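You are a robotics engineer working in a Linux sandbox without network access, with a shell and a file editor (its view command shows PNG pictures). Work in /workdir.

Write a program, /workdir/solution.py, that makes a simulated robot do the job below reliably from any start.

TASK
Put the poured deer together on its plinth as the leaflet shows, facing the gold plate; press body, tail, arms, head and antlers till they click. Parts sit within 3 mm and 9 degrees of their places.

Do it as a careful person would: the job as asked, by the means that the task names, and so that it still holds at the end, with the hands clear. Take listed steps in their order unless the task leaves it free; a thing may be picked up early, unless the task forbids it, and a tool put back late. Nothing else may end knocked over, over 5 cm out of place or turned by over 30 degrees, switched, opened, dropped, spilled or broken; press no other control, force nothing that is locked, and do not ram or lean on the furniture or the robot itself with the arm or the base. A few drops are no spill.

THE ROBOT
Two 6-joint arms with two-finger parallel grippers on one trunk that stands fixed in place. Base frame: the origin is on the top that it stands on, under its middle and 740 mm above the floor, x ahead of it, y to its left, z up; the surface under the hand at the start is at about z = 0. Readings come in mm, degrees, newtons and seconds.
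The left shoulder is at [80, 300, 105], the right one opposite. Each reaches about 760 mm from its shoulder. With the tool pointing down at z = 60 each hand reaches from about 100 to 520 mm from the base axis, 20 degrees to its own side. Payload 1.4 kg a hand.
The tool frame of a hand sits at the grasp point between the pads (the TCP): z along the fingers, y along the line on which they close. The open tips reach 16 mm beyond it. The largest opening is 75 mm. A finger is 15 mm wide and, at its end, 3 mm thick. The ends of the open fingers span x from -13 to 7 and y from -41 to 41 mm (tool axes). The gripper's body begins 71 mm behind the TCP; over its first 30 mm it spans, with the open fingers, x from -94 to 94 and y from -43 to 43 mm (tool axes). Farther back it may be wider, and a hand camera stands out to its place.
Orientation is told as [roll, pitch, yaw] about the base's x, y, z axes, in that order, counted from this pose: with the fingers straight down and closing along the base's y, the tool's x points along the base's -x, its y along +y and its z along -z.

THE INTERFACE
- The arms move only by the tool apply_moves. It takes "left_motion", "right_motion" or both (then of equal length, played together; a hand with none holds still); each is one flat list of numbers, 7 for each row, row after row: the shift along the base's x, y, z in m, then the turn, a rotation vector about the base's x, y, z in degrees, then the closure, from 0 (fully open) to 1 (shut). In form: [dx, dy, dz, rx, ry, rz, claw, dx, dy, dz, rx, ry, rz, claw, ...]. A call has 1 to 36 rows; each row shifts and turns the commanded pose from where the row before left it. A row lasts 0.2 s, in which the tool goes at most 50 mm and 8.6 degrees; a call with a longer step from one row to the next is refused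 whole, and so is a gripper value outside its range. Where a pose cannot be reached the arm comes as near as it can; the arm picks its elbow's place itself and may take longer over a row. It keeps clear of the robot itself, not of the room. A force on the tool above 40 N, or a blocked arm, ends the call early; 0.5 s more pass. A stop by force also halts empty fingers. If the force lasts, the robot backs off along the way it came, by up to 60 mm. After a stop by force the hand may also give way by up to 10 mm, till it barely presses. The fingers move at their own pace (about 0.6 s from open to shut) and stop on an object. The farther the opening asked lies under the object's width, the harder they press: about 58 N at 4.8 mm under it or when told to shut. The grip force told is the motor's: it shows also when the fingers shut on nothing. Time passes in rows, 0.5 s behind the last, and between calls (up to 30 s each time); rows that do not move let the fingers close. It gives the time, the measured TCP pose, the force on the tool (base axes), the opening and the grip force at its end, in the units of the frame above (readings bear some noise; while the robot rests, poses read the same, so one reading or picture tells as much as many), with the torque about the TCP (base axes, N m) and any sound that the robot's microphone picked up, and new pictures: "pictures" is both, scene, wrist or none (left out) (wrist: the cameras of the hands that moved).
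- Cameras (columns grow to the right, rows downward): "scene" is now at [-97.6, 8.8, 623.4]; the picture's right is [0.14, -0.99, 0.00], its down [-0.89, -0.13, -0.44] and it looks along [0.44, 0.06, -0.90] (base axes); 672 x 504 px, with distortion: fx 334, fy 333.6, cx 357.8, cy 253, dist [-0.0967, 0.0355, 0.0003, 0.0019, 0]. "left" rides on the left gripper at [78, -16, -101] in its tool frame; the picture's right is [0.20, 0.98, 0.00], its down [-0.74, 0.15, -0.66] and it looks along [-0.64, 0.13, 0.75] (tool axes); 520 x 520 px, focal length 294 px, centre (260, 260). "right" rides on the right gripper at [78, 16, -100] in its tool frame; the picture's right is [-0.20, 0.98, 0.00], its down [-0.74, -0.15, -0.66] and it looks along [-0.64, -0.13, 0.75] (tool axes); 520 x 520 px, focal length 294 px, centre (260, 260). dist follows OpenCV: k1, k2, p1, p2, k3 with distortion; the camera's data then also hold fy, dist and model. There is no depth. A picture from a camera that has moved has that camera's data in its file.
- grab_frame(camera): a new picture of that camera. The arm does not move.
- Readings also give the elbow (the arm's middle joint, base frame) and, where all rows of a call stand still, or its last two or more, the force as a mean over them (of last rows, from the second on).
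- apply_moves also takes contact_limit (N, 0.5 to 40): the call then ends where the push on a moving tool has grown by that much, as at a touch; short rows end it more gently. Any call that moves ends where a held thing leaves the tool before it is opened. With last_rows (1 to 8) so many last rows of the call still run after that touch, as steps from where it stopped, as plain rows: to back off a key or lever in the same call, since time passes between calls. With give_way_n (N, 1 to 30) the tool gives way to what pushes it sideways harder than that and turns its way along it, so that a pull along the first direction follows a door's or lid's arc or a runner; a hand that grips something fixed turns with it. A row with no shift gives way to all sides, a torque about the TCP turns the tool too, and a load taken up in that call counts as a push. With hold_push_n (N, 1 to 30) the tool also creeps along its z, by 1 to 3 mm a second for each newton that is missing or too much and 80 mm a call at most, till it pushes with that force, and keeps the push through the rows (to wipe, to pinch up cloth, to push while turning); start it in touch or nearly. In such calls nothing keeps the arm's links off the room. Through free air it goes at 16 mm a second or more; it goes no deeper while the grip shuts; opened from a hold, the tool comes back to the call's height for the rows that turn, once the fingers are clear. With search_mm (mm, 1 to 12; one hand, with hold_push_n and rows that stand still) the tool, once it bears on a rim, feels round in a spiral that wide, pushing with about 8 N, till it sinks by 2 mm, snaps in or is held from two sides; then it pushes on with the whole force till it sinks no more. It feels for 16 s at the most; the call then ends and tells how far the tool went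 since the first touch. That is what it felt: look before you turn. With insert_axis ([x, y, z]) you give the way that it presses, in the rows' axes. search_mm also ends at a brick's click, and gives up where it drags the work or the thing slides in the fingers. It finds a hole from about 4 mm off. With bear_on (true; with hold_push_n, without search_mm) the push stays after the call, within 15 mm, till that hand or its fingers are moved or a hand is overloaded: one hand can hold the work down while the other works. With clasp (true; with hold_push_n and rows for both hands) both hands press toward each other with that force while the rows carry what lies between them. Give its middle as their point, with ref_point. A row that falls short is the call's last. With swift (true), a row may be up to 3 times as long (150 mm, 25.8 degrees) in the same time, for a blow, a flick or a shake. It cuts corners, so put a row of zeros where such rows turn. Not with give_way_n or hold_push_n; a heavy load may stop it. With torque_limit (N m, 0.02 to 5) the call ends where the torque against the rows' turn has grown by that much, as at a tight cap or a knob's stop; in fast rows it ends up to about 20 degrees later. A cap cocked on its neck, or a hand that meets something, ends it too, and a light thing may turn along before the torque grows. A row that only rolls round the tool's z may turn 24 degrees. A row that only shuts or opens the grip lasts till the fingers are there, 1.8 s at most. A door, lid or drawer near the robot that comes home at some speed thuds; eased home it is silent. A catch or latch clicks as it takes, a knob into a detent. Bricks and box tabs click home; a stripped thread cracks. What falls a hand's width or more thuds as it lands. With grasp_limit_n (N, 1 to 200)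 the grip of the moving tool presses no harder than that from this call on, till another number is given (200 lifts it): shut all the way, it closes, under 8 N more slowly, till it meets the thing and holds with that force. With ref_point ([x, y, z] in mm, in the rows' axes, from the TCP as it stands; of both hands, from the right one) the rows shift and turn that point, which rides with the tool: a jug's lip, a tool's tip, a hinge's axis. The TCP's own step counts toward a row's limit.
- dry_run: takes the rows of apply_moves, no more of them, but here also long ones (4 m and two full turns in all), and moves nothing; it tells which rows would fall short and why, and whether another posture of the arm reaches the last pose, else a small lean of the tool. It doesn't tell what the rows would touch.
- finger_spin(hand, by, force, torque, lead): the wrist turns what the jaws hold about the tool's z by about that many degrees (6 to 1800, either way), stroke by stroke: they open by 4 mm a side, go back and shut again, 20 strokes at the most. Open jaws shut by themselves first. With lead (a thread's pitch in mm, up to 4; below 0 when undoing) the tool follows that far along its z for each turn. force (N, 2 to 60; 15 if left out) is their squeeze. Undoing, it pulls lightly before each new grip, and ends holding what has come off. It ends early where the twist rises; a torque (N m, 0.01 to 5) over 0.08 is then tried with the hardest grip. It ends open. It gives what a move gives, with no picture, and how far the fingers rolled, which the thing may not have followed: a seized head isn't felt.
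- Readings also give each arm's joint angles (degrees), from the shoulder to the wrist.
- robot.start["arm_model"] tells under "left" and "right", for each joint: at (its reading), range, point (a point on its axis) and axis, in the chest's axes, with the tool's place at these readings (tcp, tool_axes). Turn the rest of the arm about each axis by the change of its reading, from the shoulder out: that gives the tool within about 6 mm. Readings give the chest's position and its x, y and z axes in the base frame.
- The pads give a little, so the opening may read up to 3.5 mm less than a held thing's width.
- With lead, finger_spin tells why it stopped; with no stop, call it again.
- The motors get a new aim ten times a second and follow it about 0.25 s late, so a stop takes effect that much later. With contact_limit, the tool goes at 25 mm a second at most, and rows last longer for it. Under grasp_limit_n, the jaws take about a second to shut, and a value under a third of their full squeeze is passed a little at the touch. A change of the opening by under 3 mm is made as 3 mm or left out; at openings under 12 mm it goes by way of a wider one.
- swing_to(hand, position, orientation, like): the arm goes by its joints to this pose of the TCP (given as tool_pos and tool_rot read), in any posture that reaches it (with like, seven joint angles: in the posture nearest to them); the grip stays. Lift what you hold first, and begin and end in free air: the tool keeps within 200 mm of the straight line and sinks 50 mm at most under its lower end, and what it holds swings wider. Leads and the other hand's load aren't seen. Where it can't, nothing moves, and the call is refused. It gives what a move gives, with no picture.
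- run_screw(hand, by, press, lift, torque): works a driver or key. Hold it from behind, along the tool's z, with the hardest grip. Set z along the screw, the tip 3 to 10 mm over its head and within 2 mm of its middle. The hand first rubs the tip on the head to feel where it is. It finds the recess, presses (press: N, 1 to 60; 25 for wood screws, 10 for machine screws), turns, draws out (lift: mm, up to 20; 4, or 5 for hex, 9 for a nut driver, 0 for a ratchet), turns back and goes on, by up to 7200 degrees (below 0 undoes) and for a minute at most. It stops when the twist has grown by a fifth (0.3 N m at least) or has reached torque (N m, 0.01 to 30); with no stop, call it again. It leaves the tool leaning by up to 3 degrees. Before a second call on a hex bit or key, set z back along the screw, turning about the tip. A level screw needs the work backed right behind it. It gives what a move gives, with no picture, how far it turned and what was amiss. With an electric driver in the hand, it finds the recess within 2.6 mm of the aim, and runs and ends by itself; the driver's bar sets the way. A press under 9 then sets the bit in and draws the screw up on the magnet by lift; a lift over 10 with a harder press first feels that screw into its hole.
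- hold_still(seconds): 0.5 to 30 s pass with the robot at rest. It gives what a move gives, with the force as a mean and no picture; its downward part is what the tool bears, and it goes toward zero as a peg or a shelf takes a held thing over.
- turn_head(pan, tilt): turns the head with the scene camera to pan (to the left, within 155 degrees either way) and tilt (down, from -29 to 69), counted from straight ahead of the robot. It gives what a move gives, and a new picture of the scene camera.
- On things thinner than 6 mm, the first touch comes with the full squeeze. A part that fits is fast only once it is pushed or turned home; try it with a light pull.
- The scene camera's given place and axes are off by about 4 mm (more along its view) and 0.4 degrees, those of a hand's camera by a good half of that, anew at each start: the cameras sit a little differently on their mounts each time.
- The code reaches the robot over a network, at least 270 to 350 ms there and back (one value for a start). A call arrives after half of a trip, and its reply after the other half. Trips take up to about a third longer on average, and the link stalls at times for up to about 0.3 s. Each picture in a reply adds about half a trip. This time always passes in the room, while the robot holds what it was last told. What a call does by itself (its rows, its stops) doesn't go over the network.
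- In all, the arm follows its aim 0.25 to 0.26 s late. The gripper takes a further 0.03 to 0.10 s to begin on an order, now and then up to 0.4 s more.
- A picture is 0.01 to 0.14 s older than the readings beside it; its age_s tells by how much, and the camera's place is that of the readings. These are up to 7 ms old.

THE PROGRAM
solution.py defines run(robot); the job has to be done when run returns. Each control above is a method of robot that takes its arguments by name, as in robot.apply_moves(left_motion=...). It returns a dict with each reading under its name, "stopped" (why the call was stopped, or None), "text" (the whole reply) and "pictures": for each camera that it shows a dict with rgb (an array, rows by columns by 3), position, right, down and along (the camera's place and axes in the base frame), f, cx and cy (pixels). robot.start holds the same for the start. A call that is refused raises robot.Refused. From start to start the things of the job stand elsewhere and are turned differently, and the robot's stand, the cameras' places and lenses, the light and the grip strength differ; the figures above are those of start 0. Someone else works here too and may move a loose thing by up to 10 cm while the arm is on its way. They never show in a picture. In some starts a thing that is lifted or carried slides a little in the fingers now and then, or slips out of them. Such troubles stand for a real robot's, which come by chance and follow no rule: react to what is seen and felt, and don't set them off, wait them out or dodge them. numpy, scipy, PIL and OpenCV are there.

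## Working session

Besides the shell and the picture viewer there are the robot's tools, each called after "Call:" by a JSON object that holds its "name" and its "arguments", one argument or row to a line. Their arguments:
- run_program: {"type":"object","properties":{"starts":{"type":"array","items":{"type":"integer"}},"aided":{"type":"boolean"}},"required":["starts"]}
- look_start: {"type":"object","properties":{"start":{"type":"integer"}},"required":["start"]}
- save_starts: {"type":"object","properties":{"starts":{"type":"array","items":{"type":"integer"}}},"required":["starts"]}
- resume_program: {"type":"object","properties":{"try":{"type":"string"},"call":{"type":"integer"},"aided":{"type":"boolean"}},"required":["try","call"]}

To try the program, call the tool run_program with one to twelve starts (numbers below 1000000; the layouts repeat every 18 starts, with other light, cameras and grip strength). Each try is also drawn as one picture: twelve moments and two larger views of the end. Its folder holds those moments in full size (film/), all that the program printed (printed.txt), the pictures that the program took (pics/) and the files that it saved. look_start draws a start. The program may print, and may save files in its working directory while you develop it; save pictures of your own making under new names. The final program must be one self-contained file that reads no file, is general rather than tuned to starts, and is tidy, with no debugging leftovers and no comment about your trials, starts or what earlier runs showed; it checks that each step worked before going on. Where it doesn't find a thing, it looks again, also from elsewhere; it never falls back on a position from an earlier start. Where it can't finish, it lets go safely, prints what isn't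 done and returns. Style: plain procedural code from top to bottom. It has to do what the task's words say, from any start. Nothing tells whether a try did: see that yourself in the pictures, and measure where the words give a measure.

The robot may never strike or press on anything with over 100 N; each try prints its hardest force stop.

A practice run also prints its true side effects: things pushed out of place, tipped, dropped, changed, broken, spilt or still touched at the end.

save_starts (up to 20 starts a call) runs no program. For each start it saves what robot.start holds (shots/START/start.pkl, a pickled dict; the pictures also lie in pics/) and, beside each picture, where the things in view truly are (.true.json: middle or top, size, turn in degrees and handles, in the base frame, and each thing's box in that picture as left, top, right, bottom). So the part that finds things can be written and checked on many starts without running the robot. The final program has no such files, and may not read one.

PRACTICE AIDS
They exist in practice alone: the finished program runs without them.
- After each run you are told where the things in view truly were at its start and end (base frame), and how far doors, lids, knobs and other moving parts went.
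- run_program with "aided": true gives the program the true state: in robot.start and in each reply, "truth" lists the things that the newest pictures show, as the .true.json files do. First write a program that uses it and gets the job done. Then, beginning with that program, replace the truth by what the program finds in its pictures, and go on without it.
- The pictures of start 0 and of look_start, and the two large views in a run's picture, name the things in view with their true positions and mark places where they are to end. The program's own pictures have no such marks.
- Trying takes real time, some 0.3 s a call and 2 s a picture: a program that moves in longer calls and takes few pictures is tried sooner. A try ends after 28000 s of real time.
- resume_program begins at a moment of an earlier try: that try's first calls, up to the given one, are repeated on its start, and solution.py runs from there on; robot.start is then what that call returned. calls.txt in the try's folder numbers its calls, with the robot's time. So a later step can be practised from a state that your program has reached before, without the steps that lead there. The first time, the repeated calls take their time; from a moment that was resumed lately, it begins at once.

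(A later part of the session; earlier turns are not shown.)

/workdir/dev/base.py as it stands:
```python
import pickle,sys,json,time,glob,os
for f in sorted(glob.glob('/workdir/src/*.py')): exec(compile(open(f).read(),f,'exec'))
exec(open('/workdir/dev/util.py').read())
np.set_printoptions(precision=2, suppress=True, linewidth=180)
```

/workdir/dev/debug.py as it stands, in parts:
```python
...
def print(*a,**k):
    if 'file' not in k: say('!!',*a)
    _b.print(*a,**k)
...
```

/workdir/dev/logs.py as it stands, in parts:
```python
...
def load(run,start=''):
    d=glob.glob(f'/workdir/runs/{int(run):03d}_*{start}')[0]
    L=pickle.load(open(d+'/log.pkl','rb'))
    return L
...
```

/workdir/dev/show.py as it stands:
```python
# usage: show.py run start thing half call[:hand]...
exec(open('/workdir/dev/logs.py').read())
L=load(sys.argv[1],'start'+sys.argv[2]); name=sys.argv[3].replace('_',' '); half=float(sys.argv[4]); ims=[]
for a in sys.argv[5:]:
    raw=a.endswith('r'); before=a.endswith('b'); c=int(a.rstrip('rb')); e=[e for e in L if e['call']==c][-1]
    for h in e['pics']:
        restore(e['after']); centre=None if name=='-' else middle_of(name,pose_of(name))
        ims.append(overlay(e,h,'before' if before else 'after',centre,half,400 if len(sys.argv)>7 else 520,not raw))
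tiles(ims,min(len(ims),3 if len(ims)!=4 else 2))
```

Call:
{"name": "run_program", "arguments": {
  "starts": [0,4,5,7,10,1],
  "aided": true
}}

```text
start 0: the program ran to its end; ended at 1229 s after 516 calls; force stops 0; side effects: none; picture: runs/026_start0/film.png
truly, at the start (base frame, mm): figure plinth middle [196.0, 44.0, 32.0], turned -109.0 degrees; deer leg middle [153.0, 228.0, 18.0], turned 179.0 degrees; deer leg middle [285.0, 173.0, 18.0], turned 28.0 degrees; bell collar middle [494.0, -184.0, 6.0], turned 89.0 degrees; deer body middle [345.0, 87.0, 37.0], turned -157.0 degrees; deer head middle [310.0, 409.0, 23.0], turned -176.0 degrees; deer tail middle [348.0, -90.0, 51.0], turned -91.0 degrees; deer arm middle [168.0, -120.0, 10.0], turned -53.0 degrees; antler middle [337.0, -48.0, 61.0], turned 179.0 degrees; deer arm middle [391.0, -327.0, 10.0], turned 111.0 degrees; antler middle [336.0, -174.0, 61.0], turned -1.0 degrees; deer leaflet middle [577.0, 189.0, 133.0], turned -79.0 degrees; figure parts rack middle [344.0, -90.0, 22.0], turned -91.0 degrees
truly, at the end (base frame, mm): figure plinth middle [123.0, 12.0, 32.0], turned -107.0 degrees; deer leg middle [128.0, 28.0, 32.0], turned -107.0 degrees; deer leg middle [118.0, -4.0, 32.0], turned 57.0 degrees; bell collar middle [119.0, 13.0, 106.0], turned -104.0 degrees; deer body middle [128.0, 10.0, 87.0], turned -107.0 degrees; deer head middle [119.0, 13.0, 135.0], turned -106.0 degrees; deer tail middle [156.0, 2.0, 74.0], turned -106.0 degrees; deer arm middle [113.0, -22.0, 89.0], turned -107.0 degrees; antler middle [118.0, -6.0, 176.0], turned -106.0 degrees; deer arm middle [134.0, 46.0, 89.0], turned -107.0 degrees; antler middle [129.0,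 33.0, 175.0], turned -106.0 degrees
The deer is put together.

start 4: the program ran to its end; ended at 1549 s after 640 calls; force stops 0; side effects: none; picture: runs/026_start4/film.png
truly, at the start (base frame, mm): figure plinth middle [297.0, 70.0, 32.0], turned -147.0 degrees; deer leg middle [205.0, 260.0, 18.0], turned -176.0 degrees; deer leg middle [297.0, 230.0, 18.0], turned 80.0 degrees; bell collar middle [158.0, -118.0, 6.0], turned -125.0 degrees; deer body middle [128.0, 47.0, 37.0], turned 87.0 degrees; deer head middle [125.0, 178.0, 23.0], turned -167.0 degrees; deer tail middle [323.0, -149.0, 51.0], turned -72.0 degrees; deer arm middle [394.0, -333.0, 10.0], turned -81.0 degrees; antler middle [299.0, -113.0, 61.0], turned -162.0 degrees; deer arm middle [425.0, 74.0, 10.0], turned -63.0 degrees; antler middle [338.0, -233.0, 61.0], turned 18.0 degrees; figure parts rack middle [319.0, -150.0, 22.0], turned -72.0 degrees; deer leaflet middle [582.0, 111.0, 133.0], turned -90.0 degrees
truly, at the end (base frame, mm): figure plinth middle [296.0, 71.0, 32.0], turned -148.0 degrees; deer leg middle [310.0, 80.0, 32.0], turned 34.0 degrees; deer leg middle [281.0, 61.0, 32.0], turned -9.0 degrees; bell collar middle [294.0, 74.0, 106.0], turned -148.0 degrees; deer body middle [299.0, 66.0, 87.0], turned -148.0 degrees; deer head middle [294.0, 74.0, 135.0], turned -147.0 degrees; deer tail middle [314.0, 42.0, 74.0], turned -149.0 degrees; deer arm middle [265.0, 52.0, 89.0], turned -149.0 degrees; antler middle [279.0, 60.0, 176.0], turned -148.0 degrees; deer arm middle [326.0, 90.0, 89.0], turned -148.0 degrees; antler middle [313.0, 82.0, 176.0], turned -147.0 degrees
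head: the right arm stopped on its way: out of reach
head: the right arm stopped on its way: out of reach
head: the right arm stopped on its way: out of reach
head: the right arm stopped on its way: out of reach
head: the right arm stopped on its way: out of reach
head: the right arm stopped on its way: out of reach
The deer is put together.

start 5: the program ran to its end; ended at 1350 s after 565 calls; force stops 0; side effects: none; picture: runs/026_start5/film.png
truly, at the start (base frame, mm): figure plinth middle [302.0, 137.0, 32.0], turned -95.0 degrees; deer leg middle [173.0, 225.0, 18.0], turned -47.0 degrees; deer leg middle [129.0, 431.0, 18.0], turned 48.0 degrees; bell collar middle [171.0, 305.0, 6.0], turned 159.0 degrees; deer body middle [358.0, 401.0, 37.0], turned 79.0 degrees; deer head middle [328.0, 256.0, 23.0], turned -170.0 degrees; deer tail middle [247.0, -123.0, 51.0], turned -69.0 degrees; deer arm middle [282.0, -68.0, 10.0], turned -69.0 degrees; antler middle [221.0, -88.0, 61.0], turned -159.0 degrees; deer arm middle [178.0, 46.0, 10.0], turned 17.0 degrees; antler middle [268.0, -206.0, 61.0], turned 21.0 degrees; figure parts rack middle [244.0, -125.0, 22.0], turned -69.0 degrees; deer leaflet middle [609.0, 124.0, 133.0], turned -88.0 degrees
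truly, at the end (base frame, mm): figure plinth middle [302.0, 137.0, 32.0], turned -97.0 degrees; deer leg middle [304.0, 153.0, 32.0], turned -40.0 degrees; deer leg middle [300.0, 120.0, 32.0], turned 44.0 degrees; bell collar middle [297.0, 137.0, 106.0], turned -97.0 degrees; deer body middle [307.0, 136.0, 87.0], turned -97.0 degrees; deer head middle [297.0, 137.0, 135.0], turned -97.0 degrees; deer arm middle [297.0, 101.0, 89.0], turned -97.0 degrees; antler middle [299.0, 116.0, 176.0], turned -97.0 degrees; deer arm middle [306.0, 172.0, 89.0], turned -98.0 degrees; antler middle [304.0, 157.0, 176.0], turned -97.0 degrees
tail: the tail is not where it should be
collar: the left arm stopped on its way: out of reach
blue antler: no clear way for the right arm
The deer is put together.

start 7: the program ran to its end; ended at 1504 s after 602 calls; force stops 0; side effects: none; picture: runs/026_start7/film.png
truly, at the start (base frame, mm): figure plinth middle [236.0, 231.0, 32.0], turned -56.0 degrees; deer leg middle [167.0, 116.0, 18.0], turned 32.0 degrees; deer leg middle [394.0, 91.0, 18.0], turned 17.0 degrees; bell collar middle [454.0, -288.0, 6.0], turned 14.0 degrees; deer body middle [403.0, 347.0, 37.0], turned -58.0 degrees; deer head middle [406.0, 507.0, 23.0], turned 146.0 degrees; deer tail middle [283.0, -159.0, 51.0], turned -74.0 degrees; deer arm middle [298.0, 2.0, 10.0], turned 8.0 degrees; antler middle [260.0, -122.0, 61.0], turned -164.0 degrees; deer arm middle [299.0, 60.0, 10.0], turned -155.0 degrees; antler middle [295.0, -243.0, 61.0], turned 16.0 degrees; figure parts rack middle [279.0, -160.0, 22.0], turned -74.0 degrees; deer leaflet middle [618.0, -10.0, 133.0], turned -83.0 degrees
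truly, at the end (base frame, mm): figure plinth middle [234.0, 228.0, 32.0], turned -54.0 degrees; deer leg middle [244.0, 214.0, 32.0], turned 39.0 degrees; deer leg middle [224.0, 242.0, 32.0], turned 25.0 degrees; bell collar middle [230.0, 225.0, 106.0], turned 126.0 degrees; deer body middle [238.0, 231.0, 87.0], turned -54.0 degrees; deer head middle [230.0, 226.0, 135.0], turned -53.0 degrees; deer tail middle [261.0, 248.0, 74.0], turned -54.0 degrees; deer arm middle [255.0, 199.0, 89.0], turned -54.0 degrees; antler middle [245.0, 212.0, 176.0], turned -52.0 degrees; deer arm middle [213.0, 257.0, 89.0], turned -55.0 degrees; antler middle [220.0, 245.0, 175.0], turned -53.0 degrees; figure parts rack middle [279.0, -161.0, 22.0], turned -74.0 degrees
orange arm: the orange arm does not go in
orange arm: the orange arm is not where it should be
collar: the collar has slipped out of the right hand
The deer is put together.

start 10: the program ran to its end; ended at 3379 s after 1228 calls; force stops 0; side effects: none; picture: runs/026_start10/film.png
truly, at the start (base frame, mm): figure plinth middle [204.0, 52.0, 32.0], turned 159.0 degrees; deer leg middle [384.0, 314.0, 18.0], turned -72.0 degrees; deer leg middle [423.0, 70.0, 18.0], turned 2.0 degrees; bell collar middle [227.0, -96.0, 6.0], turned -111.0 degrees; deer body middle [138.0, 209.0, 37.0], turned -167.0 degrees; deer head middle [448.0, 387.0, 23.0], turned -174.0 degrees; deer tail middle [348.0, -203.0, 51.0], turned -63.0 degrees; deer arm middle [319.0, 152.0, 10.0], turned -133.0 degrees; antler middle [319.0, -171.0, 61.0], turned -153.0 degrees; deer arm middle [228.0, -257.0, 10.0], turned 168.0 degrees; antler middle [376.0, -284.0, 61.0], turned 27.0 degrees; figure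 parts rack middle [345.0, -205.0, 22.0], turned -63.0 degrees; deer leaflet middle [576.0, 33.0, 133.0], turned -96.0 degrees
truly, at the end (base frame, mm): figure plinth middle [203.0, 54.0, 32.0], turned 160.0 degrees; deer leg middle [188.0, 59.0, 32.0], turned -84.0 degrees; deer body middle [202.0, 49.0, 87.0], turned 159.0 degrees; deer head middle [205.0, 57.0, 135.0], turned 160.0 degrees; deer tail middle [191.0, 22.0, 74.0], turned 158.0 degrees; deer arm middle [170.0, 66.0, 89.0], turned 159.0 degrees; antler middle [347.0, 39.0, 8.0], turned 107.0 degrees; antler middle [377.0, -282.0, 61.0], turned 27.0 degrees; figure parts rack middle [345.0, -204.0, 22.0], turned -63.0 degrees
first leg: the left arm stopped on its way: stopped in row 12 (left hand): the held thing left the tool; the commanded pose is now the measured one
first leg: the first leg has slipped out of the left hand
head: the left arm stopped on its way: stopped in row 13 (left hand): the held thing left the tool; the commanded pose is now the measured one
head: the head has slipped out of the left hand
head: the fingers missed the head
gold antler: the right arm stopped on its way: out of reach
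gold antler: the gold antler is nowhere to be seen
gold antler: the gold antler is nowhere to be seen
gold antler: the gold antler is nowhere to be seen
gold antler: the gold antler is nowhere to be seen
gold antler: the gold antler is nowhere to be seen
gold antler: the gold antler is nowhere to be seen
gold antler: the gold antler is nowhere to be seen
gold antler: the gold antler is nowhere to be seen
gold antler: the gold antler is nowhere to be seen
Stopping: the gold antler could not be brought home.
Not done: gold antler, blue antler.

start 1: the program ran to its end; ended at 1382 s after 580 calls; force stops 0; side effects: none; picture: runs/026_start1/film.png
truly, at the start (base frame, mm): figure plinth middle [414.0, 221.0, 32.0], turned 7.0 degrees; deer leg middle [156.0, -31.0, 18.0], turned -61.0 degrees; deer leg middle [309.0, 7.0, 18.0], turned 111.0 degrees; bell collar middle [272.0, -104.0, 6.0], turned -22.0 degrees; deer body middle [475.0, 28.0, 37.0], turned -121.0 degrees; deer head middle [172.0, 211.0, 23.0], turned -2.0 degrees; deer tail middle [415.0, -143.0, 51.0], turned -87.0 degrees; deer arm middle [251.0, -257.0, 10.0], turned 139.0 degrees; antler middle [402.0, -102.0, 61.0], turned -177.0 degrees; deer arm middle [312.0, -178.0, 10.0], turned -42.0 degrees; antler middle [408.0, -227.0, 61.0], turned 3.0 degrees; figure parts rack middle [411.0, -143.0, 22.0], turned -87.0 degrees; deer leaflet middle [654.0, 61.0, 133.0], turned -95.0 degrees
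truly, at the end (base frame, mm): figure plinth middle [414.0, 221.0, 32.0], turned 7.0 degrees; deer leg middle [397.0, 219.0, 32.0], turned -167.0 degrees; bell collar middle [414.0, 216.0, 106.0], turned 7.0 degrees; deer body middle [413.0, 226.0, 87.0], turned 7.0 degrees; deer head middle [414.0, 216.0, 136.0], turned 8.0 degrees; deer tail middle [409.0, 254.0, 74.0], turned 10.0 degrees; antler middle [432.0, 223.0, 176.0], turned 9.0 degrees; deer arm middle [378.0, 216.0, 89.0], turned 6.0 degrees; antler middle [392.0, 218.0, 175.0], turned 7.0 degrees
The deer is put together.
```

```bash
cd /workdir && grep -n "collar\|!!" runs/026_start7/out.txt | cut -c1-220 | head -40; tail -1 runs/026_start*/out.txt
```

```text
4:[8] seek collar
136:[227] !! orange arm: the orange arm does not go in
162:[269] !! orange arm: the orange arm is not where it should be
227:[404] plan collar right to None 8.8 pad [ 0.  0. 10.] tilt 0 0 3s
231:[413] grip collar [-0.   0.1 -0.8  0.1  0.1 -0.3] 31.5 30.8
233:[415] plan collar right to None 8.5 pad [-0.  0.  9.] tilt 0 0 1s
235:[416] !! collar: the collar has slipped out of the right hand
236:[420] seek collar
239:[425] seek collar
241:[428] plan collar left to body 1.6 pad [ 0.  0. 10.] tilt 2 0 0s
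245:[438] grip collar [ 0.  -0.5  0.1 -0.1  0.1 -0.4] 31.5 31.3
247:[440] plan collar left to body 3.6 pad [-1.  1.  8.] tilt 2 0 0s
255:[456] left collar on body [ 0.2  0.   0.2  0.1 -1.2 -0.6]
344:[602] !! The deer is put together.tail: option used in invalid context -- 1
```

View /workdir/runs/026_start0/film.png

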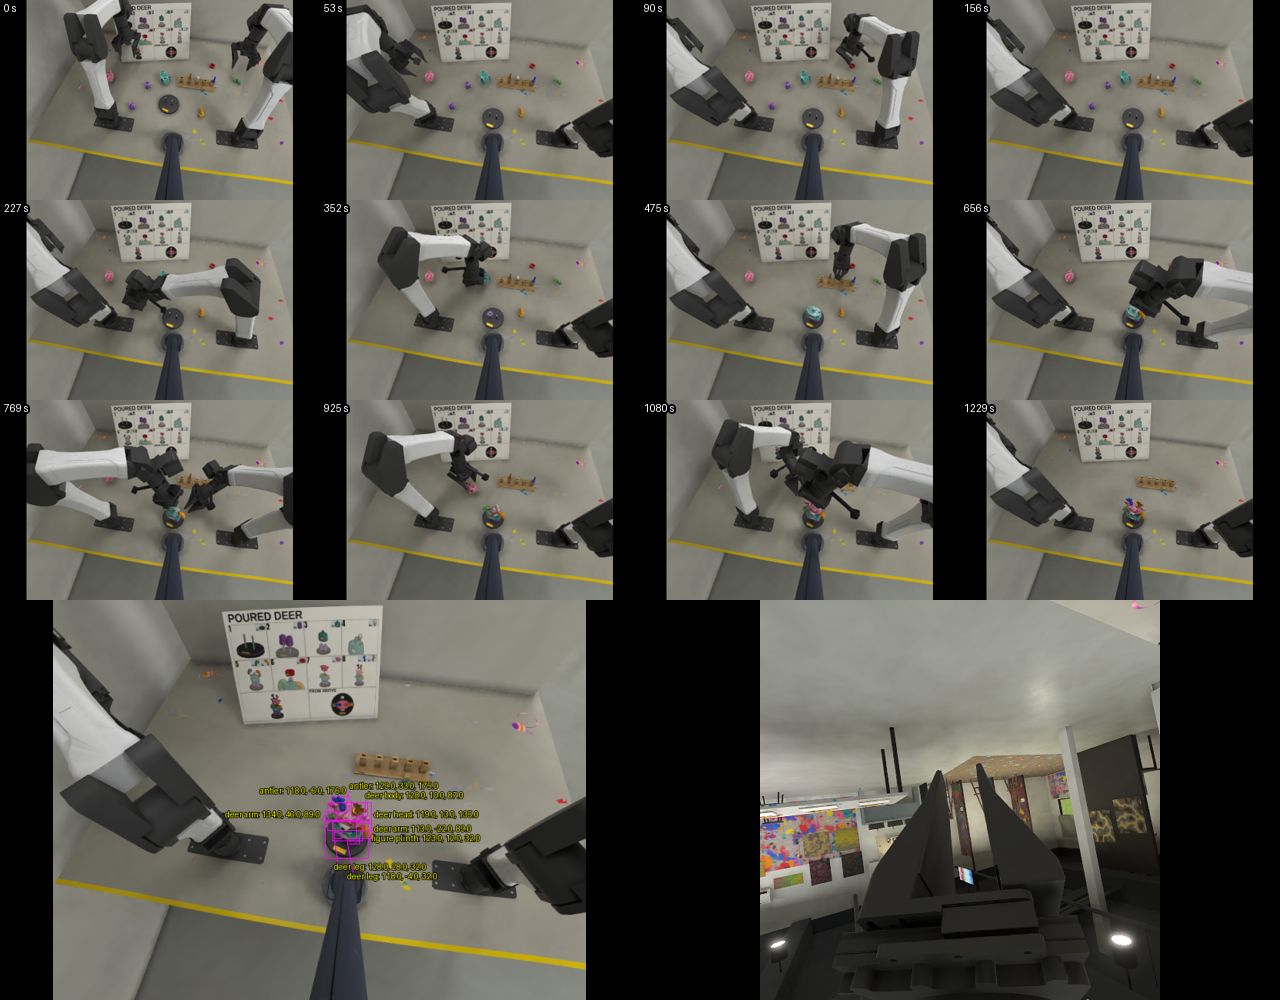

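```bash
cd /workdir && export OMP_NUM_THREADS=1 OPENBLAS_NUM_THREADS=1 && sed -n 226,256p runs/026_start7/out.txt | cut -c1-200; python - <<'EOF'
import pickle
L=pickle.load(open('/workdir/runs/026_start7/log.pkl','rb'))
for e in L:
    if 410<=e['call']<=460:
        t=[x for x in e['truth'] if 'collar' in x['name']]
        print(e['call'],t and {k:v for k,v in t[0].items() if k not in ('name','box')})
EOF
python dev/show.py 26 7 collar 45 414 422 424 427 436 456
```

```text
[403] left green arm on body [-0.3  0.1  1.2 -0.1  1.6 -0.4]
[404] plan collar right to None 8.8 pad [ 0.  0. 10.] tilt 0 0 3s
[408] look r right:92 coll:99 rack:100
[410] look r right:92 coll:99
[412] look r right:72 coll:97
[413] grip collar [-0.   0.1 -0.8  0.1  0.1 -0.3] 31.5 30.8
[415] look r coll:99
[415] plan collar right to None 8.5 pad [-0.  0.  9.] tilt 0 0 1s
[416]   ~ stopped in row 34 (right hand): the held thing left the tool; the commanded pose is now the measured one
[416] !! collar: the collar has slipped out of the right hand
[420] seek collar
[422] look r right:75 coll:99 rack:99
[425] look l left:96 plin:67 body:84 grar:99 file:74 orar:95 sele:74
[425] seek collar
[428] look r right:76 coll:99 rack:92
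[428] plan collar left to body 1.6 pad [ 0.  0. 10.] tilt 2 0 0s
[432] look l left:94 coll:100 rack:100
[434] look l left:85 coll:98 rack:82
[436] look l left:49 coll:96
[438] grip collar [ 0.  -0.5  0.1 -0.1  0.1 -0.4] 31.5 31.3
[440] look l coll:99 rack:93
[440] plan collar left to body 3.6 pad [-1.  1.  8.] tilt 2 0 0s
[442] look l plin:76 grar:88 body:96 coll:99 tail:95 file:100 orar:83
[449] look lr plin:93 grar:94 body:88 coll:92 tail:92 file:91 right:82 orar:98 sele:77 rack:92
[449] above [-0.1  0.  26.7 -1.6 -0.5 -0.4]
[452]   ~ stopped in row 7 (left hand): touch
[452] down [-0.5 -0.6  1.1  0.1 -0.1 -0.3] F [1.1, -0.2, 0.3]
[453] look lr grar:91 body:89 plin:86 coll:84 tail:98 file:94 right:80 orar:98 sele:84 rack:100
[456] look lr left:87 plin:93 body:87 coll:93 grar:94 tail:97 orar:95 file:93 right:82 sele:77 rack:100
[456] left collar on body [ 0.2  0.   0.2  0.1 -1.2 -0.6]
[457] plan head left to body 2.3 pad [-0. -5. 15.] tilt 9 10 0s
410 {'centre': [454.0, -288.0, 6.0], 'size': [31.0, 41.0, 12.0], 'yaw': 14.0, 'tilt': 0, 'foot_top_z': [0.0, 12.0]}
412 {'centre': [454.0, -288.0, 6.0], 'size': [31.0, 41.0, 12.0], 'yaw': 14.0, 'tilt': 0, 'foot_top_z': [0.0, 12.0]}
415 {'centre': [453.0, -288.0, 18.0], 'size': [31.0, 41.0, 12.0], 'yaw': 14.0, 'tilt': 0, 'foot_top_z': [12.0, 24.0]}
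422 {'centre': [336.0, -30.0, 6.0], 'size': [31.0, 41.0, 12.0], 'yaw': -108.0, 'tilt': 180, 'foot_top_z': [0.0, 12.0]}
425 {'centre': [336.0, -30.0, 6.0], 'size': [31.0, 41.0, 12.0], 'yaw': -108.0, 'tilt': 180, 'foot_top_z': [0.0, 12.0]}
428 {'centre': [336.0, -30.0, 6.0], 'size': [31.0, 41.0, 12.0], 'yaw': -108.0, 'tilt': 180, 'foot_top_z': [0.0, 12.0]}
432 {'centre': [336.0, -30.0, 6.0], 'size': [31.0, 41.0, 12.0], 'yaw': -108.0, 'tilt': 180, 'foot_top_z': [0.0, 12.0]}
434 {'centre': [336.0, -30.0, 6.0], 'size': [31.0, 41.0, 12.0], 'yaw': -108.0, 'tilt': 180, 'foot_top_z': [0.0, 12.0]}
436 {'centre': [336.0, -30.0, 6.0], 'size': [31.0, 41.0, 12.0], 'yaw': -108.0, 'tilt': 180, 'foot_top_z': [0.0, 12.0]}
440 {'centre': [336.0, -31.0, 20.0], 'size': [31.0, 41.0, 12.0], 'yaw': -108.0, 'tilt': 180, 'foot_top_z': [14.0, 26.0]}
442 {'centre': [232.0, 226.0, 139.0], 'size': [31.0, 41.0, 12.0], 'yaw': 127.0, 'tilt': 178, 'foot_top_z': [132.0, 145.0]}
449 {'centre': [231.0, 225.0, 133.0], 'size': [31.0, 41.0, 12.0], 'yaw': 127.0, 'tilt': 179, 'foot_top_z': [126.0, 139.0]}
453 {'centre': [231.0, 225.0, 107.0], 'size': [31.0, 41.0, 12.0], 'yaw': 127.0, 'tilt': 180, 'foot_top_z': [101.0, 113.0]}
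456 {'centre': [231.0, 225.0, 106.0], 'size': [31.0, 41.0, 12.0], 'yaw': 127.0, 'tilt': 180, 'foot_top_z': [100.0, 112.0]}Traceback (most recent call last):
  File "/workdir/dev/show.py", line 5, in <module>
    raw=a.endswith('r'); before=a.endswith('b'); c=int(a.rstrip('rb')); e=[e for e in L if e['call']==c][-1]
                                                                          ~~~~~~~~~~~~~~~~~~~~~~~~~~~~~~^^^^
IndexError: list index out of range
```

```bash
cd /workdir && export OMP_NUM_THREADS=1 OPENBLAS_NUM_THREADS=1 && python - <<'EOF'
import pickle
L=pickle.load(open('/workdir/runs/026_start7/log.pkl','rb'))
print([(e['call'],list(e['pics'])) for e in L if 'collar' in e['met']][:30])
EOF
python dev/show.py 26 7 collar 30 10r 410r 412r 415r 422r 428r 434r 436r 440r
```

```text
[(11, ['right']), (13, ['right']), (33, ['right']), (33, ['right']), (35, ['right']), (35, ['right']), (157, ['left']), (161, ['left']), (311, ['left', 'right']), (408, ['right']), (410, ['right']), (412, ['right']), (415, ['right']), (422, ['right']), (428, ['right']), (432, ['left']), (434, ['left']), (436, ['left']), (440, ['left']), (442, ['left']), (449, ['left', 'right']), (453, ['left', 'right']), (456, ['left', 'right']), (478, ['left']), (481, ['left', 'right']), (500, ['left']), (519, ['right']), (523, ['left', 'right']), (527, ['left', 'right']), (529, ['left', 'right'])]Traceback (most recent call last):
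  File "/workdir/dev/show.py", line 5, in <module>
    raw=a.endswith('r'); before=a.endswith('b'); c=int(a.rstrip('rb')); e=[e for e in L if e['call']==c][-1]
                                                                          ~~~~~~~~~~~~~~~~~~~~~~~~~~~~~~^^^^
IndexError: list index out of range
```

```bash
cd /workdir && export OMP_NUM_THREADS=1 OPENBLAS_NUM_THREADS=1 && python dev/show.py 26 7 collar 30 11r 410r 412r 415r 422r 428r 434r 436r 440r
```

```text
(no output)
```

View /workdir/view/a.png

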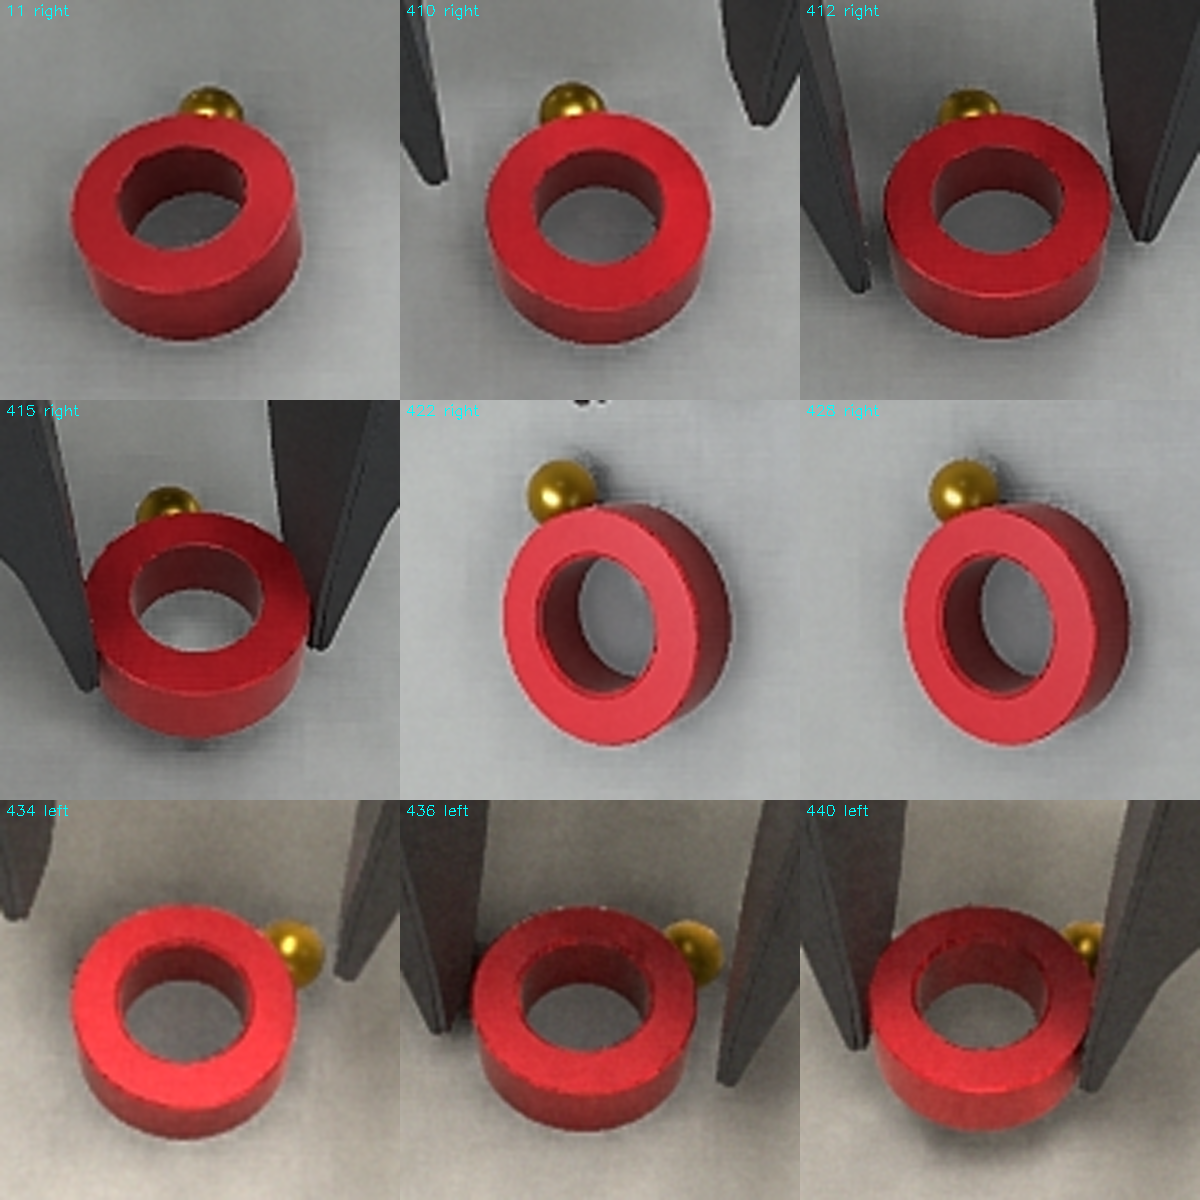

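```bash
cd /workdir && grep -n "!!\|plan\|real time" runs/026_start10/out.txt | cut -c1-170 | head -60; awk '/plan gold antler/{f=1} f{print; n++} n>45{exit}' runs/026_start10/out.txt | cut -c1-200
```

```text
37:[40] plan first leg left to plinth 0.2 pad [-1.  1. 17.] tilt 0 0 3s
43:[53] plan first leg left to plinth 0.0 pad [-0.  1. 16.] tilt 0 0 2s
45:[54] !! first leg: the left arm stopped on its way: stopped in row 12 (left hand): the held thing left the tool; the commanded pose is now the measured one
46:[55] !! first leg: the first leg has slipped out of the left hand
53:[70] plan first leg left to right 7.4 pad [ 3. -1. 19.] tilt 17  7s
59:[85] plan first leg left to right 6.8 pad [ 3. -1. 19.] tilt 18  8s
65:[101] plan first leg right to plinth 0.0 pad [ 0.  0. 23.] tilt 75 0 2s
75:[121] plan second leg left to plinth 0.2 pad [ 0.  0. 23.] tilt 0 0 3s
80:[134] plan second leg left to plinth 0.0 pad [-0. -0. 23.] tilt 0 0 2s
90:[152] plan body right to plinth 1.9 pad [ 0. -1. 52.] tilt 30 29 0s
96:[170] plan body right to plinth 0.4 pad [ 0. -1. 54.] tilt 29 29 0s
114:[195] plan tail right to rack 10.1 pad [ 0.  4. 14.] tilt 1 0 2s
120:[208] plan tail right to rack 10.1 pad [-0.  4. 13.] tilt 2 1 2s
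129:[221] plan tail right to body 2.8 pad [ 0.  5. 14.] tilt 29 29 0s
135:[234] plan tail right to body 5.1 pad [-0.  5. 13.] tilt 27 24 0s
152:[251] plan tail left to PRESS 0.1 pad [ 0.  4. 14.] tilt 1  0s
164:[272] plan orange arm right to left 9.8 pad [ 22.   3. -19.] tilt 26  7s
170:[292] plan orange arm right to left 7.7 pad [ 21.   3. -18.] tilt 26  9s
176:[312] plan orange arm left to body 1.4 pad [8. 0. 8.] tilt 104 19 0s
191:[331] plan green arm right to left 10.7 pad [ 22.  -3. -18.] tilt 10  7s
197:[343] plan green arm right to left 8.6 pad [ 22.  -2. -17.] tilt 11  7s
203:[358] plan green arm left to body 5.1 pad [ 4. -0.  8.] tilt 78 40 0s
221:[379] plan green arm left to PRESS 3.5 pad [6. 0. 8.] tilt 1  0s
233:[396] plan collar left to body 2.1 pad [-0.  0. 10.] tilt 0 0 1s
238:[406] plan collar left to body 2.0 pad [-0. -0.  9.] tilt 0 0 0s
248:[424] plan head left to body 0.2 pad [ 0. -5. 15.] tilt 9 10 0s
254:[439] plan head left to body 0.1 pad [-0. -4. 15.] tilt 9 10 0s
256:[440] !! head: the left arm stopped on its way: stopped in row 13 (left hand): the held thing left the tool; the commanded pose is now the measured one
257:[441] !! head: the head has slipped out of the left hand
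264:[451] plan head right to body 1.3 pad [ 0. -3. 22.] tilt 11 12 0s
267:[466] !! head: the fingers missed the head
272:[475] plan head left to body 6.3 pad [ 1. -4. 20.] tilt 14 15 0s
278:[492] plan head left to body 6.1 pad [ 1. -4. 20.] tilt 14 15 0s
306:[521] plan gold antler right to head 22.4 pad [-1.  0. 10.] tilt 15 15 4s
311:[536] plan gold antler right to rack 29.0 pad [-0.  0. 11.] tilt 15 14 4s
319:[545] !! gold antler: the right arm stopped on its way: out of reach
323:[557] plan gold antler left to right 17.4 pad [-1. -0. 10.] tilt 15  6s
328:[569] plan gold antler None
372:[631] !! gold antler: the gold antler is nowhere to be seen
418:[700] !! gold antler: the gold antler is nowhere to be seen
464:[769] !! gold antler: the gold antler is nowhere to be seen
518:[848] !! gold antler: the gold antler is nowhere to be seen
572:[927] !! gold antler: the gold antler is nowhere to be seen
626:[1006] !! gold antler: the gold antler is nowhere to be seen
672:[1075] !! gold antler: the gold antler is nowhere to be seen
717:[1146] !! gold antler: the gold antler is nowhere to be seen
771:[1225] !! gold antler: the gold antler is nowhere to be seen
772:[1225] !! Stopping: the gold antler could not be brought home.
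773:[1228] !! Not done: gold antler, blue antler.
774:[1228] real time 2361 cpu 528
[521] plan gold antler right to head 22.4 pad [-1.  0. 10.] tilt 15 15 4s
[525] look r right:92 blan:100 goan:97 rack:88
[528] look r right:88 goan:93 blan:100 rack:90
[534] grip gold antler [-0.1  0.2  0.9  0.1 -0.1  0.1] 13.9 13.3
[536] look r blan:100 goan:99 rack:89
[536] plan gold antler right to rack 29.0 pad [-0.  0. 11.] tilt 15 14 4s
[538] look r blan:100 goan:99 rack:92
[541] look lr left:89 head:85 goan:94 blan:100 rack:91
[541] above [-0.3  0.4  9.9  0.1  0.2  0.2]
[542]   ~ stopped in row 11 (right hand): touch
[542] down [-0.6  0.6  1.   0.2  0.2  0. ] F [0.0, -0.2, 0.2]
[543] look lr left:91 head:86 goan:91 blan:99 rack:90
[545]   ~ right hand out of reach, approached as far as the arm can: row 7 (row 7: joint 4 at its end (1 is at the shoulder); short by 8.0 mm and 0.0 degrees)
[545] !! gold antler: the right arm stopped on its way: out of reach
[552] look l head:79 left:82 plin:78 orar:82 body:68 coll:78 sele:75 grar:89 file:74
[555] look r right:95 goan:98 blan:100 rack:91
[557] look r right:88 blan:100 goan:91 rack:93
[557] plan gold antler left to right 17.4 pad [-1. -0. 10.] tilt 15  6s
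[561] look l left:89 plin:94 grar:83 goan:89 body:70 file:76 head:88 sele:80 tail:67 rack:96
[564] look l left:70 plin:93 goan:85 grar:83 body:82 file:56 sele:77 rack:97
[567] grip gold antler [ 0.2 -0.1 -1.2  0.  -0.   0.1] 13.8 13.3
[569] look l plin:93 goan:83 grar:74 body:73 file:62 sele:77 tail:61 head:92 rack:99
[569] plan gold antler None
[570] above [-0.5 -1.  18.2 -0.3  0.3 -0.2]
[572]   ~ stopped in row 9 (left hand): touch
[572] down [-0.9  1.2 -0.4  0.3  0.3 -0. ] F [-0.4, 0.9, -0.6]
[574] seek gold antler
[576] look l left:87
[579] look r right:91 blan:97 rack:94
[579] look r right:91 blan:100 rack:95
[581] look r right:98 blan:100 rack:97
[581] look r right:98 blan:100 rack:97
[583] look r right:98 blan:100 rack:96
[583] look r right:98 blan:99 rack:96
[587] look r right:99 blan:100 rack:94
[587] look r right:99 blan:100 rack:94
[589] look r right:98 blan:100 rack:88
[589] look r right:98 blan:100 rack:89
[591] look r right:98 blan:100 rack:97
[591] look r right:98 blan:100 rack:97
[593] look r right:98 blan:100 rack:96
[593] look r right:98 blan:100 rack:96
[605] look r right:98 blan:98 rack:87
[605] look r right:98 blan:100 rack:91
[607] look r right:98 blan:100 rack:96
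[607] look r right:98 blan:100 rack:96
```

```bash
cd /workdir && export OMP_NUM_THREADS=1 OPENBLAS_NUM_THREADS=1 && python dev/why.py 10:gold_antler 10:blue_antler 1:gold_antler 2:blue_antler 14:blue_antler 15:gold_antler | cut -c1-330; python dev/show.py 26 10 - 30 576r 579r 569r
```

```text
== 10:gold_antler 1139 at [ 326. -168.   44.] up [0. 0. 1.] x -153 final [192.  57. 158.] 159
   left start 7 2.1 z[ 0.4  0.2 -0.9] x[0.8 0.4 0.5] p[-1. -1. 10.] ; 2.9 z[ 0.6  0.4 -0.7] x[0.6 0.4 0.7] p[-2. -1. 10.]
       final 66 of 97 0.6 z[-0.5  0.  -0.9] x[ 0.9  0.  -0.5] p[ 4. -0. 20.] ; 1.0 z[-0.6  0.  -0.8] x[ 0.8  0.  -0.6] p[ 5. -0. 19.] ; 1.3 z[-0.3  0.  -0.9] x[ 0.9  0.  -0.3] p[ 3. -0. 14.]
   right start 85 0.2 z[ 0.  0. -1.] x[1. 0. 0.] p[ 3. -0. 20.] ; 0.5 z[-0.2  0.  -1. ] x[ 1.   0.  -0.2] p[ 4. -0. 20.]
       final 14 of 18 4.2 z[ 0.4 -0.2 -0.9] x[ 0.8 -0.4  0.5] p[-1.  1. 10.] ; 4.5 z[ 0.6 -0.4 -0.7] x[ 0.6 -0.4  0.7] p[-2.  1. 10.] ; 4.6 z[ 0.6 -0.4 -0.7] x[-0.6  0.4 -0.7] p[-2.  1. 10.]
== 10:blue_antler 1139 at [ 383. -280.   44.] up [0. 0. 1.] x -153 final [216.  47. 158.] -21
   left start 0 
       final 44 of 98 1.0 z[ 0.5  0.  -0.9] x[-0.9  0.  -0.5] p[ 2.  0. 20.] ; 1.1 z[ 0.3  0.  -0.9] x[-0.9  0.  -0.3] p[ 3. -0. 14.] ; 2.5 z[ 0.6  0.  -0.8] x[-0.8  0.  -0.6] p[ 7.  0. 28.]
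   right start 87 0.2 z[ 0.  0. -1.] x[1. 0. 0.] p[ 3. -0. 20.] ; 0.5 z[-0.2  0.  -1. ] x[ 1.   0.  -0.2] p[ 4. -0. 20.]
       final 3 of 26 18.9 z[ 0.3  1.  -0. ] x[-0. -0. -1.] p[-1. -3.  8.] ; 19.6 z[ 0.5  0.8 -0.3] x[-0.1 -0.2 -1. ] p[-1. -3.  8.] ; 23.1 z[-0.  1. -0.] x[ 0. -0. -1.] p[-0. -3.  8.]
== 1:gold_antler 1139 at [ 409. -101.   44.] up [0. 0. 1.] x -177 final [427. 223. 158.] 7
   left start 60 0.7 z[-0.5  0.  -0.9] x[ 0.9  0.  -0.5] p[ 4. -0. 20.] ; 1.0 z[-0.6  0.  -0.8] x[ 0.8  0.  -0.6] p[ 5. -0. 19.]
       final 88 of 112 0.9 z[ 0.3  0.  -0.9] x[-0.9  0.  -0.3] p[ 3. -0. 14.] ; 1.0 z[ 0.5  0.  -0.9] x[-0.9  0.  -0.5] p[ 2.  0. 20.] ; 2.8 z[ 0.5  0.1 -0.9] x[-0.8 -0.2 -0.5] p[-1. -0. 10.]
   right start 75 0.5 z[-0.2  0.  -1. ] x[ 1.   0.  -0.2] p[ 4. -0. 20.] ; 0.6 z[-0.5  0.  -0.9] x[ 0.9  0.  -0.5] p[ 4. -0. 20.]
       final 30 of 35 5.2 z[ 0.6  0.6 -0.5] x[-0.4 -0.4 -0.9] p[-2. -2.  9.] ; 5.6 z[ 0.8  0.4 -0.5] x[-0.4 -0.2 -0.9] p[-2. -1.  9.] ; 6.0 z[ 0.5  0.8 -0.3] x[-0.1 -0.2 -1. ] p[-1. -3.  8.]
== 2:blue_antler 1139 at [ 372. -347.   44.] up [0. 0. 1.] x 171 final [214. 225. 158.] 19
   left start 0 
       final 12 of 26 4.1 z[ 0.5 -0.1 -0.9] x[-0.8  0.2 -0.5] p[-1.  0. 10.] ; 9.3 z[ 0.5  0.  -0.9] x[-0.9  0.  -0.5] p[ 4.  0. 14.] ; 13.6 z[ 0.6  0.  -0.8] x[-0.8  0.  -0.6] p[14.  0. 21.]
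   right start 82 0.2 z[ 0.  0. -1.] x[1. 0. 0.] p[ 3. -0. 20.] ; 0.5 z[-0.2  0.  -1. ] x[ 1.   0.  -0.2] p[ 4. -0. 20.]
       final 3 of 39 7.3 z[-0.  1. -0.] x[ 0. -0. -1.] p[-0. -3.  8.] ; 7.6 z[ 0.3  1.  -0. ] x[-0. -0. -1.] p[-1. -3.  8.] ; 19.6 z[ 0.5  0.8 -0.3] x[-0.1 -0.2 -1. ] p[-1. -3.  8.]
== 14:blue_antler 1139 at [ 364. -258.   44.] up [0. 0. 1.] x -159 final [390.  98. 158.] 13
   left start 0 
       final 42 of 90 1.0 z[ 0.5  0.  -0.9] x[-0.9  0.  -0.5] p[ 2.  0. 20.] ; 2.4 z[ 0.6  0.  -0.8] x[-0.8  0.  -0.6] p[ 4. -0. 14.] ; 3.4 z[ 0.5 -0.1 -0.9] x[-0.8  0.2 -0.5] p[-1.  0. 10.]
   right start 85 0.2 z[ 0.  0. -1.] x[1. 0. 0.] p[ 3. -0. 20.] ; 0.5 z[-0.2  0.  -1. ] x[ 1.   0.  -0.2] p[ 4. -0. 20.]
       final 31 of 75 3.4 z[ 0.6  0.  -0.8] x[-0.8  0.  -0.6] p[ 4. -0. 14.] ; 4.6 z[ 0.7  0.  -0.7] x[-0.7  0.  -0.7] p[-2.  0. 10.] ; 5.0 z[ 0.8  0.  -0.6] x[-0.6  0.  -0.8] p[ 1.  0. 19.]
== 15:gold_antler 1139 at [ 385. -211.   44.] up [0. 0. 1.] x -151 final [349. -49. 158.] 91
   left start 0 
       final 52 of 73 0.8 z[-0.5  0.  -0.9] x[ 0.9  0.  -0.5] p[ 4. -0. 20.] ; 2.1 z[-0.6  0.  -0.8] x[ 0.8  0.  -0.6] p[ 2. -0. 14.] ; 4.0 z[-0.8  0.  -0.6] x[ 0.6  0.  -0.8] p[ 1. -0. 14.]
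   right start 77 0.2 z[ 0.  0. -1.] x[1. 0. 0.] p[ 3. -0. 20.] ; 0.5 z[-0.2  0.  -1. ] x[ 1.   0.  -0.2] p[ 4. -0. 20.]
       final 83 of 91 1.0 z[ 0.5  0.  -0.9] x[-0.9  0.  -0.5] p[ 4.  0. 14.] ; 2.4 z[ 0.6  0.  -0.8] x[-0.8  0.  -0.6] p[ 4. -0. 14.] ; 2.5 z[ 0.8  0.  -0.6] x[-0.6  0.  -0.8] p[ 1.  0. 19.]
```

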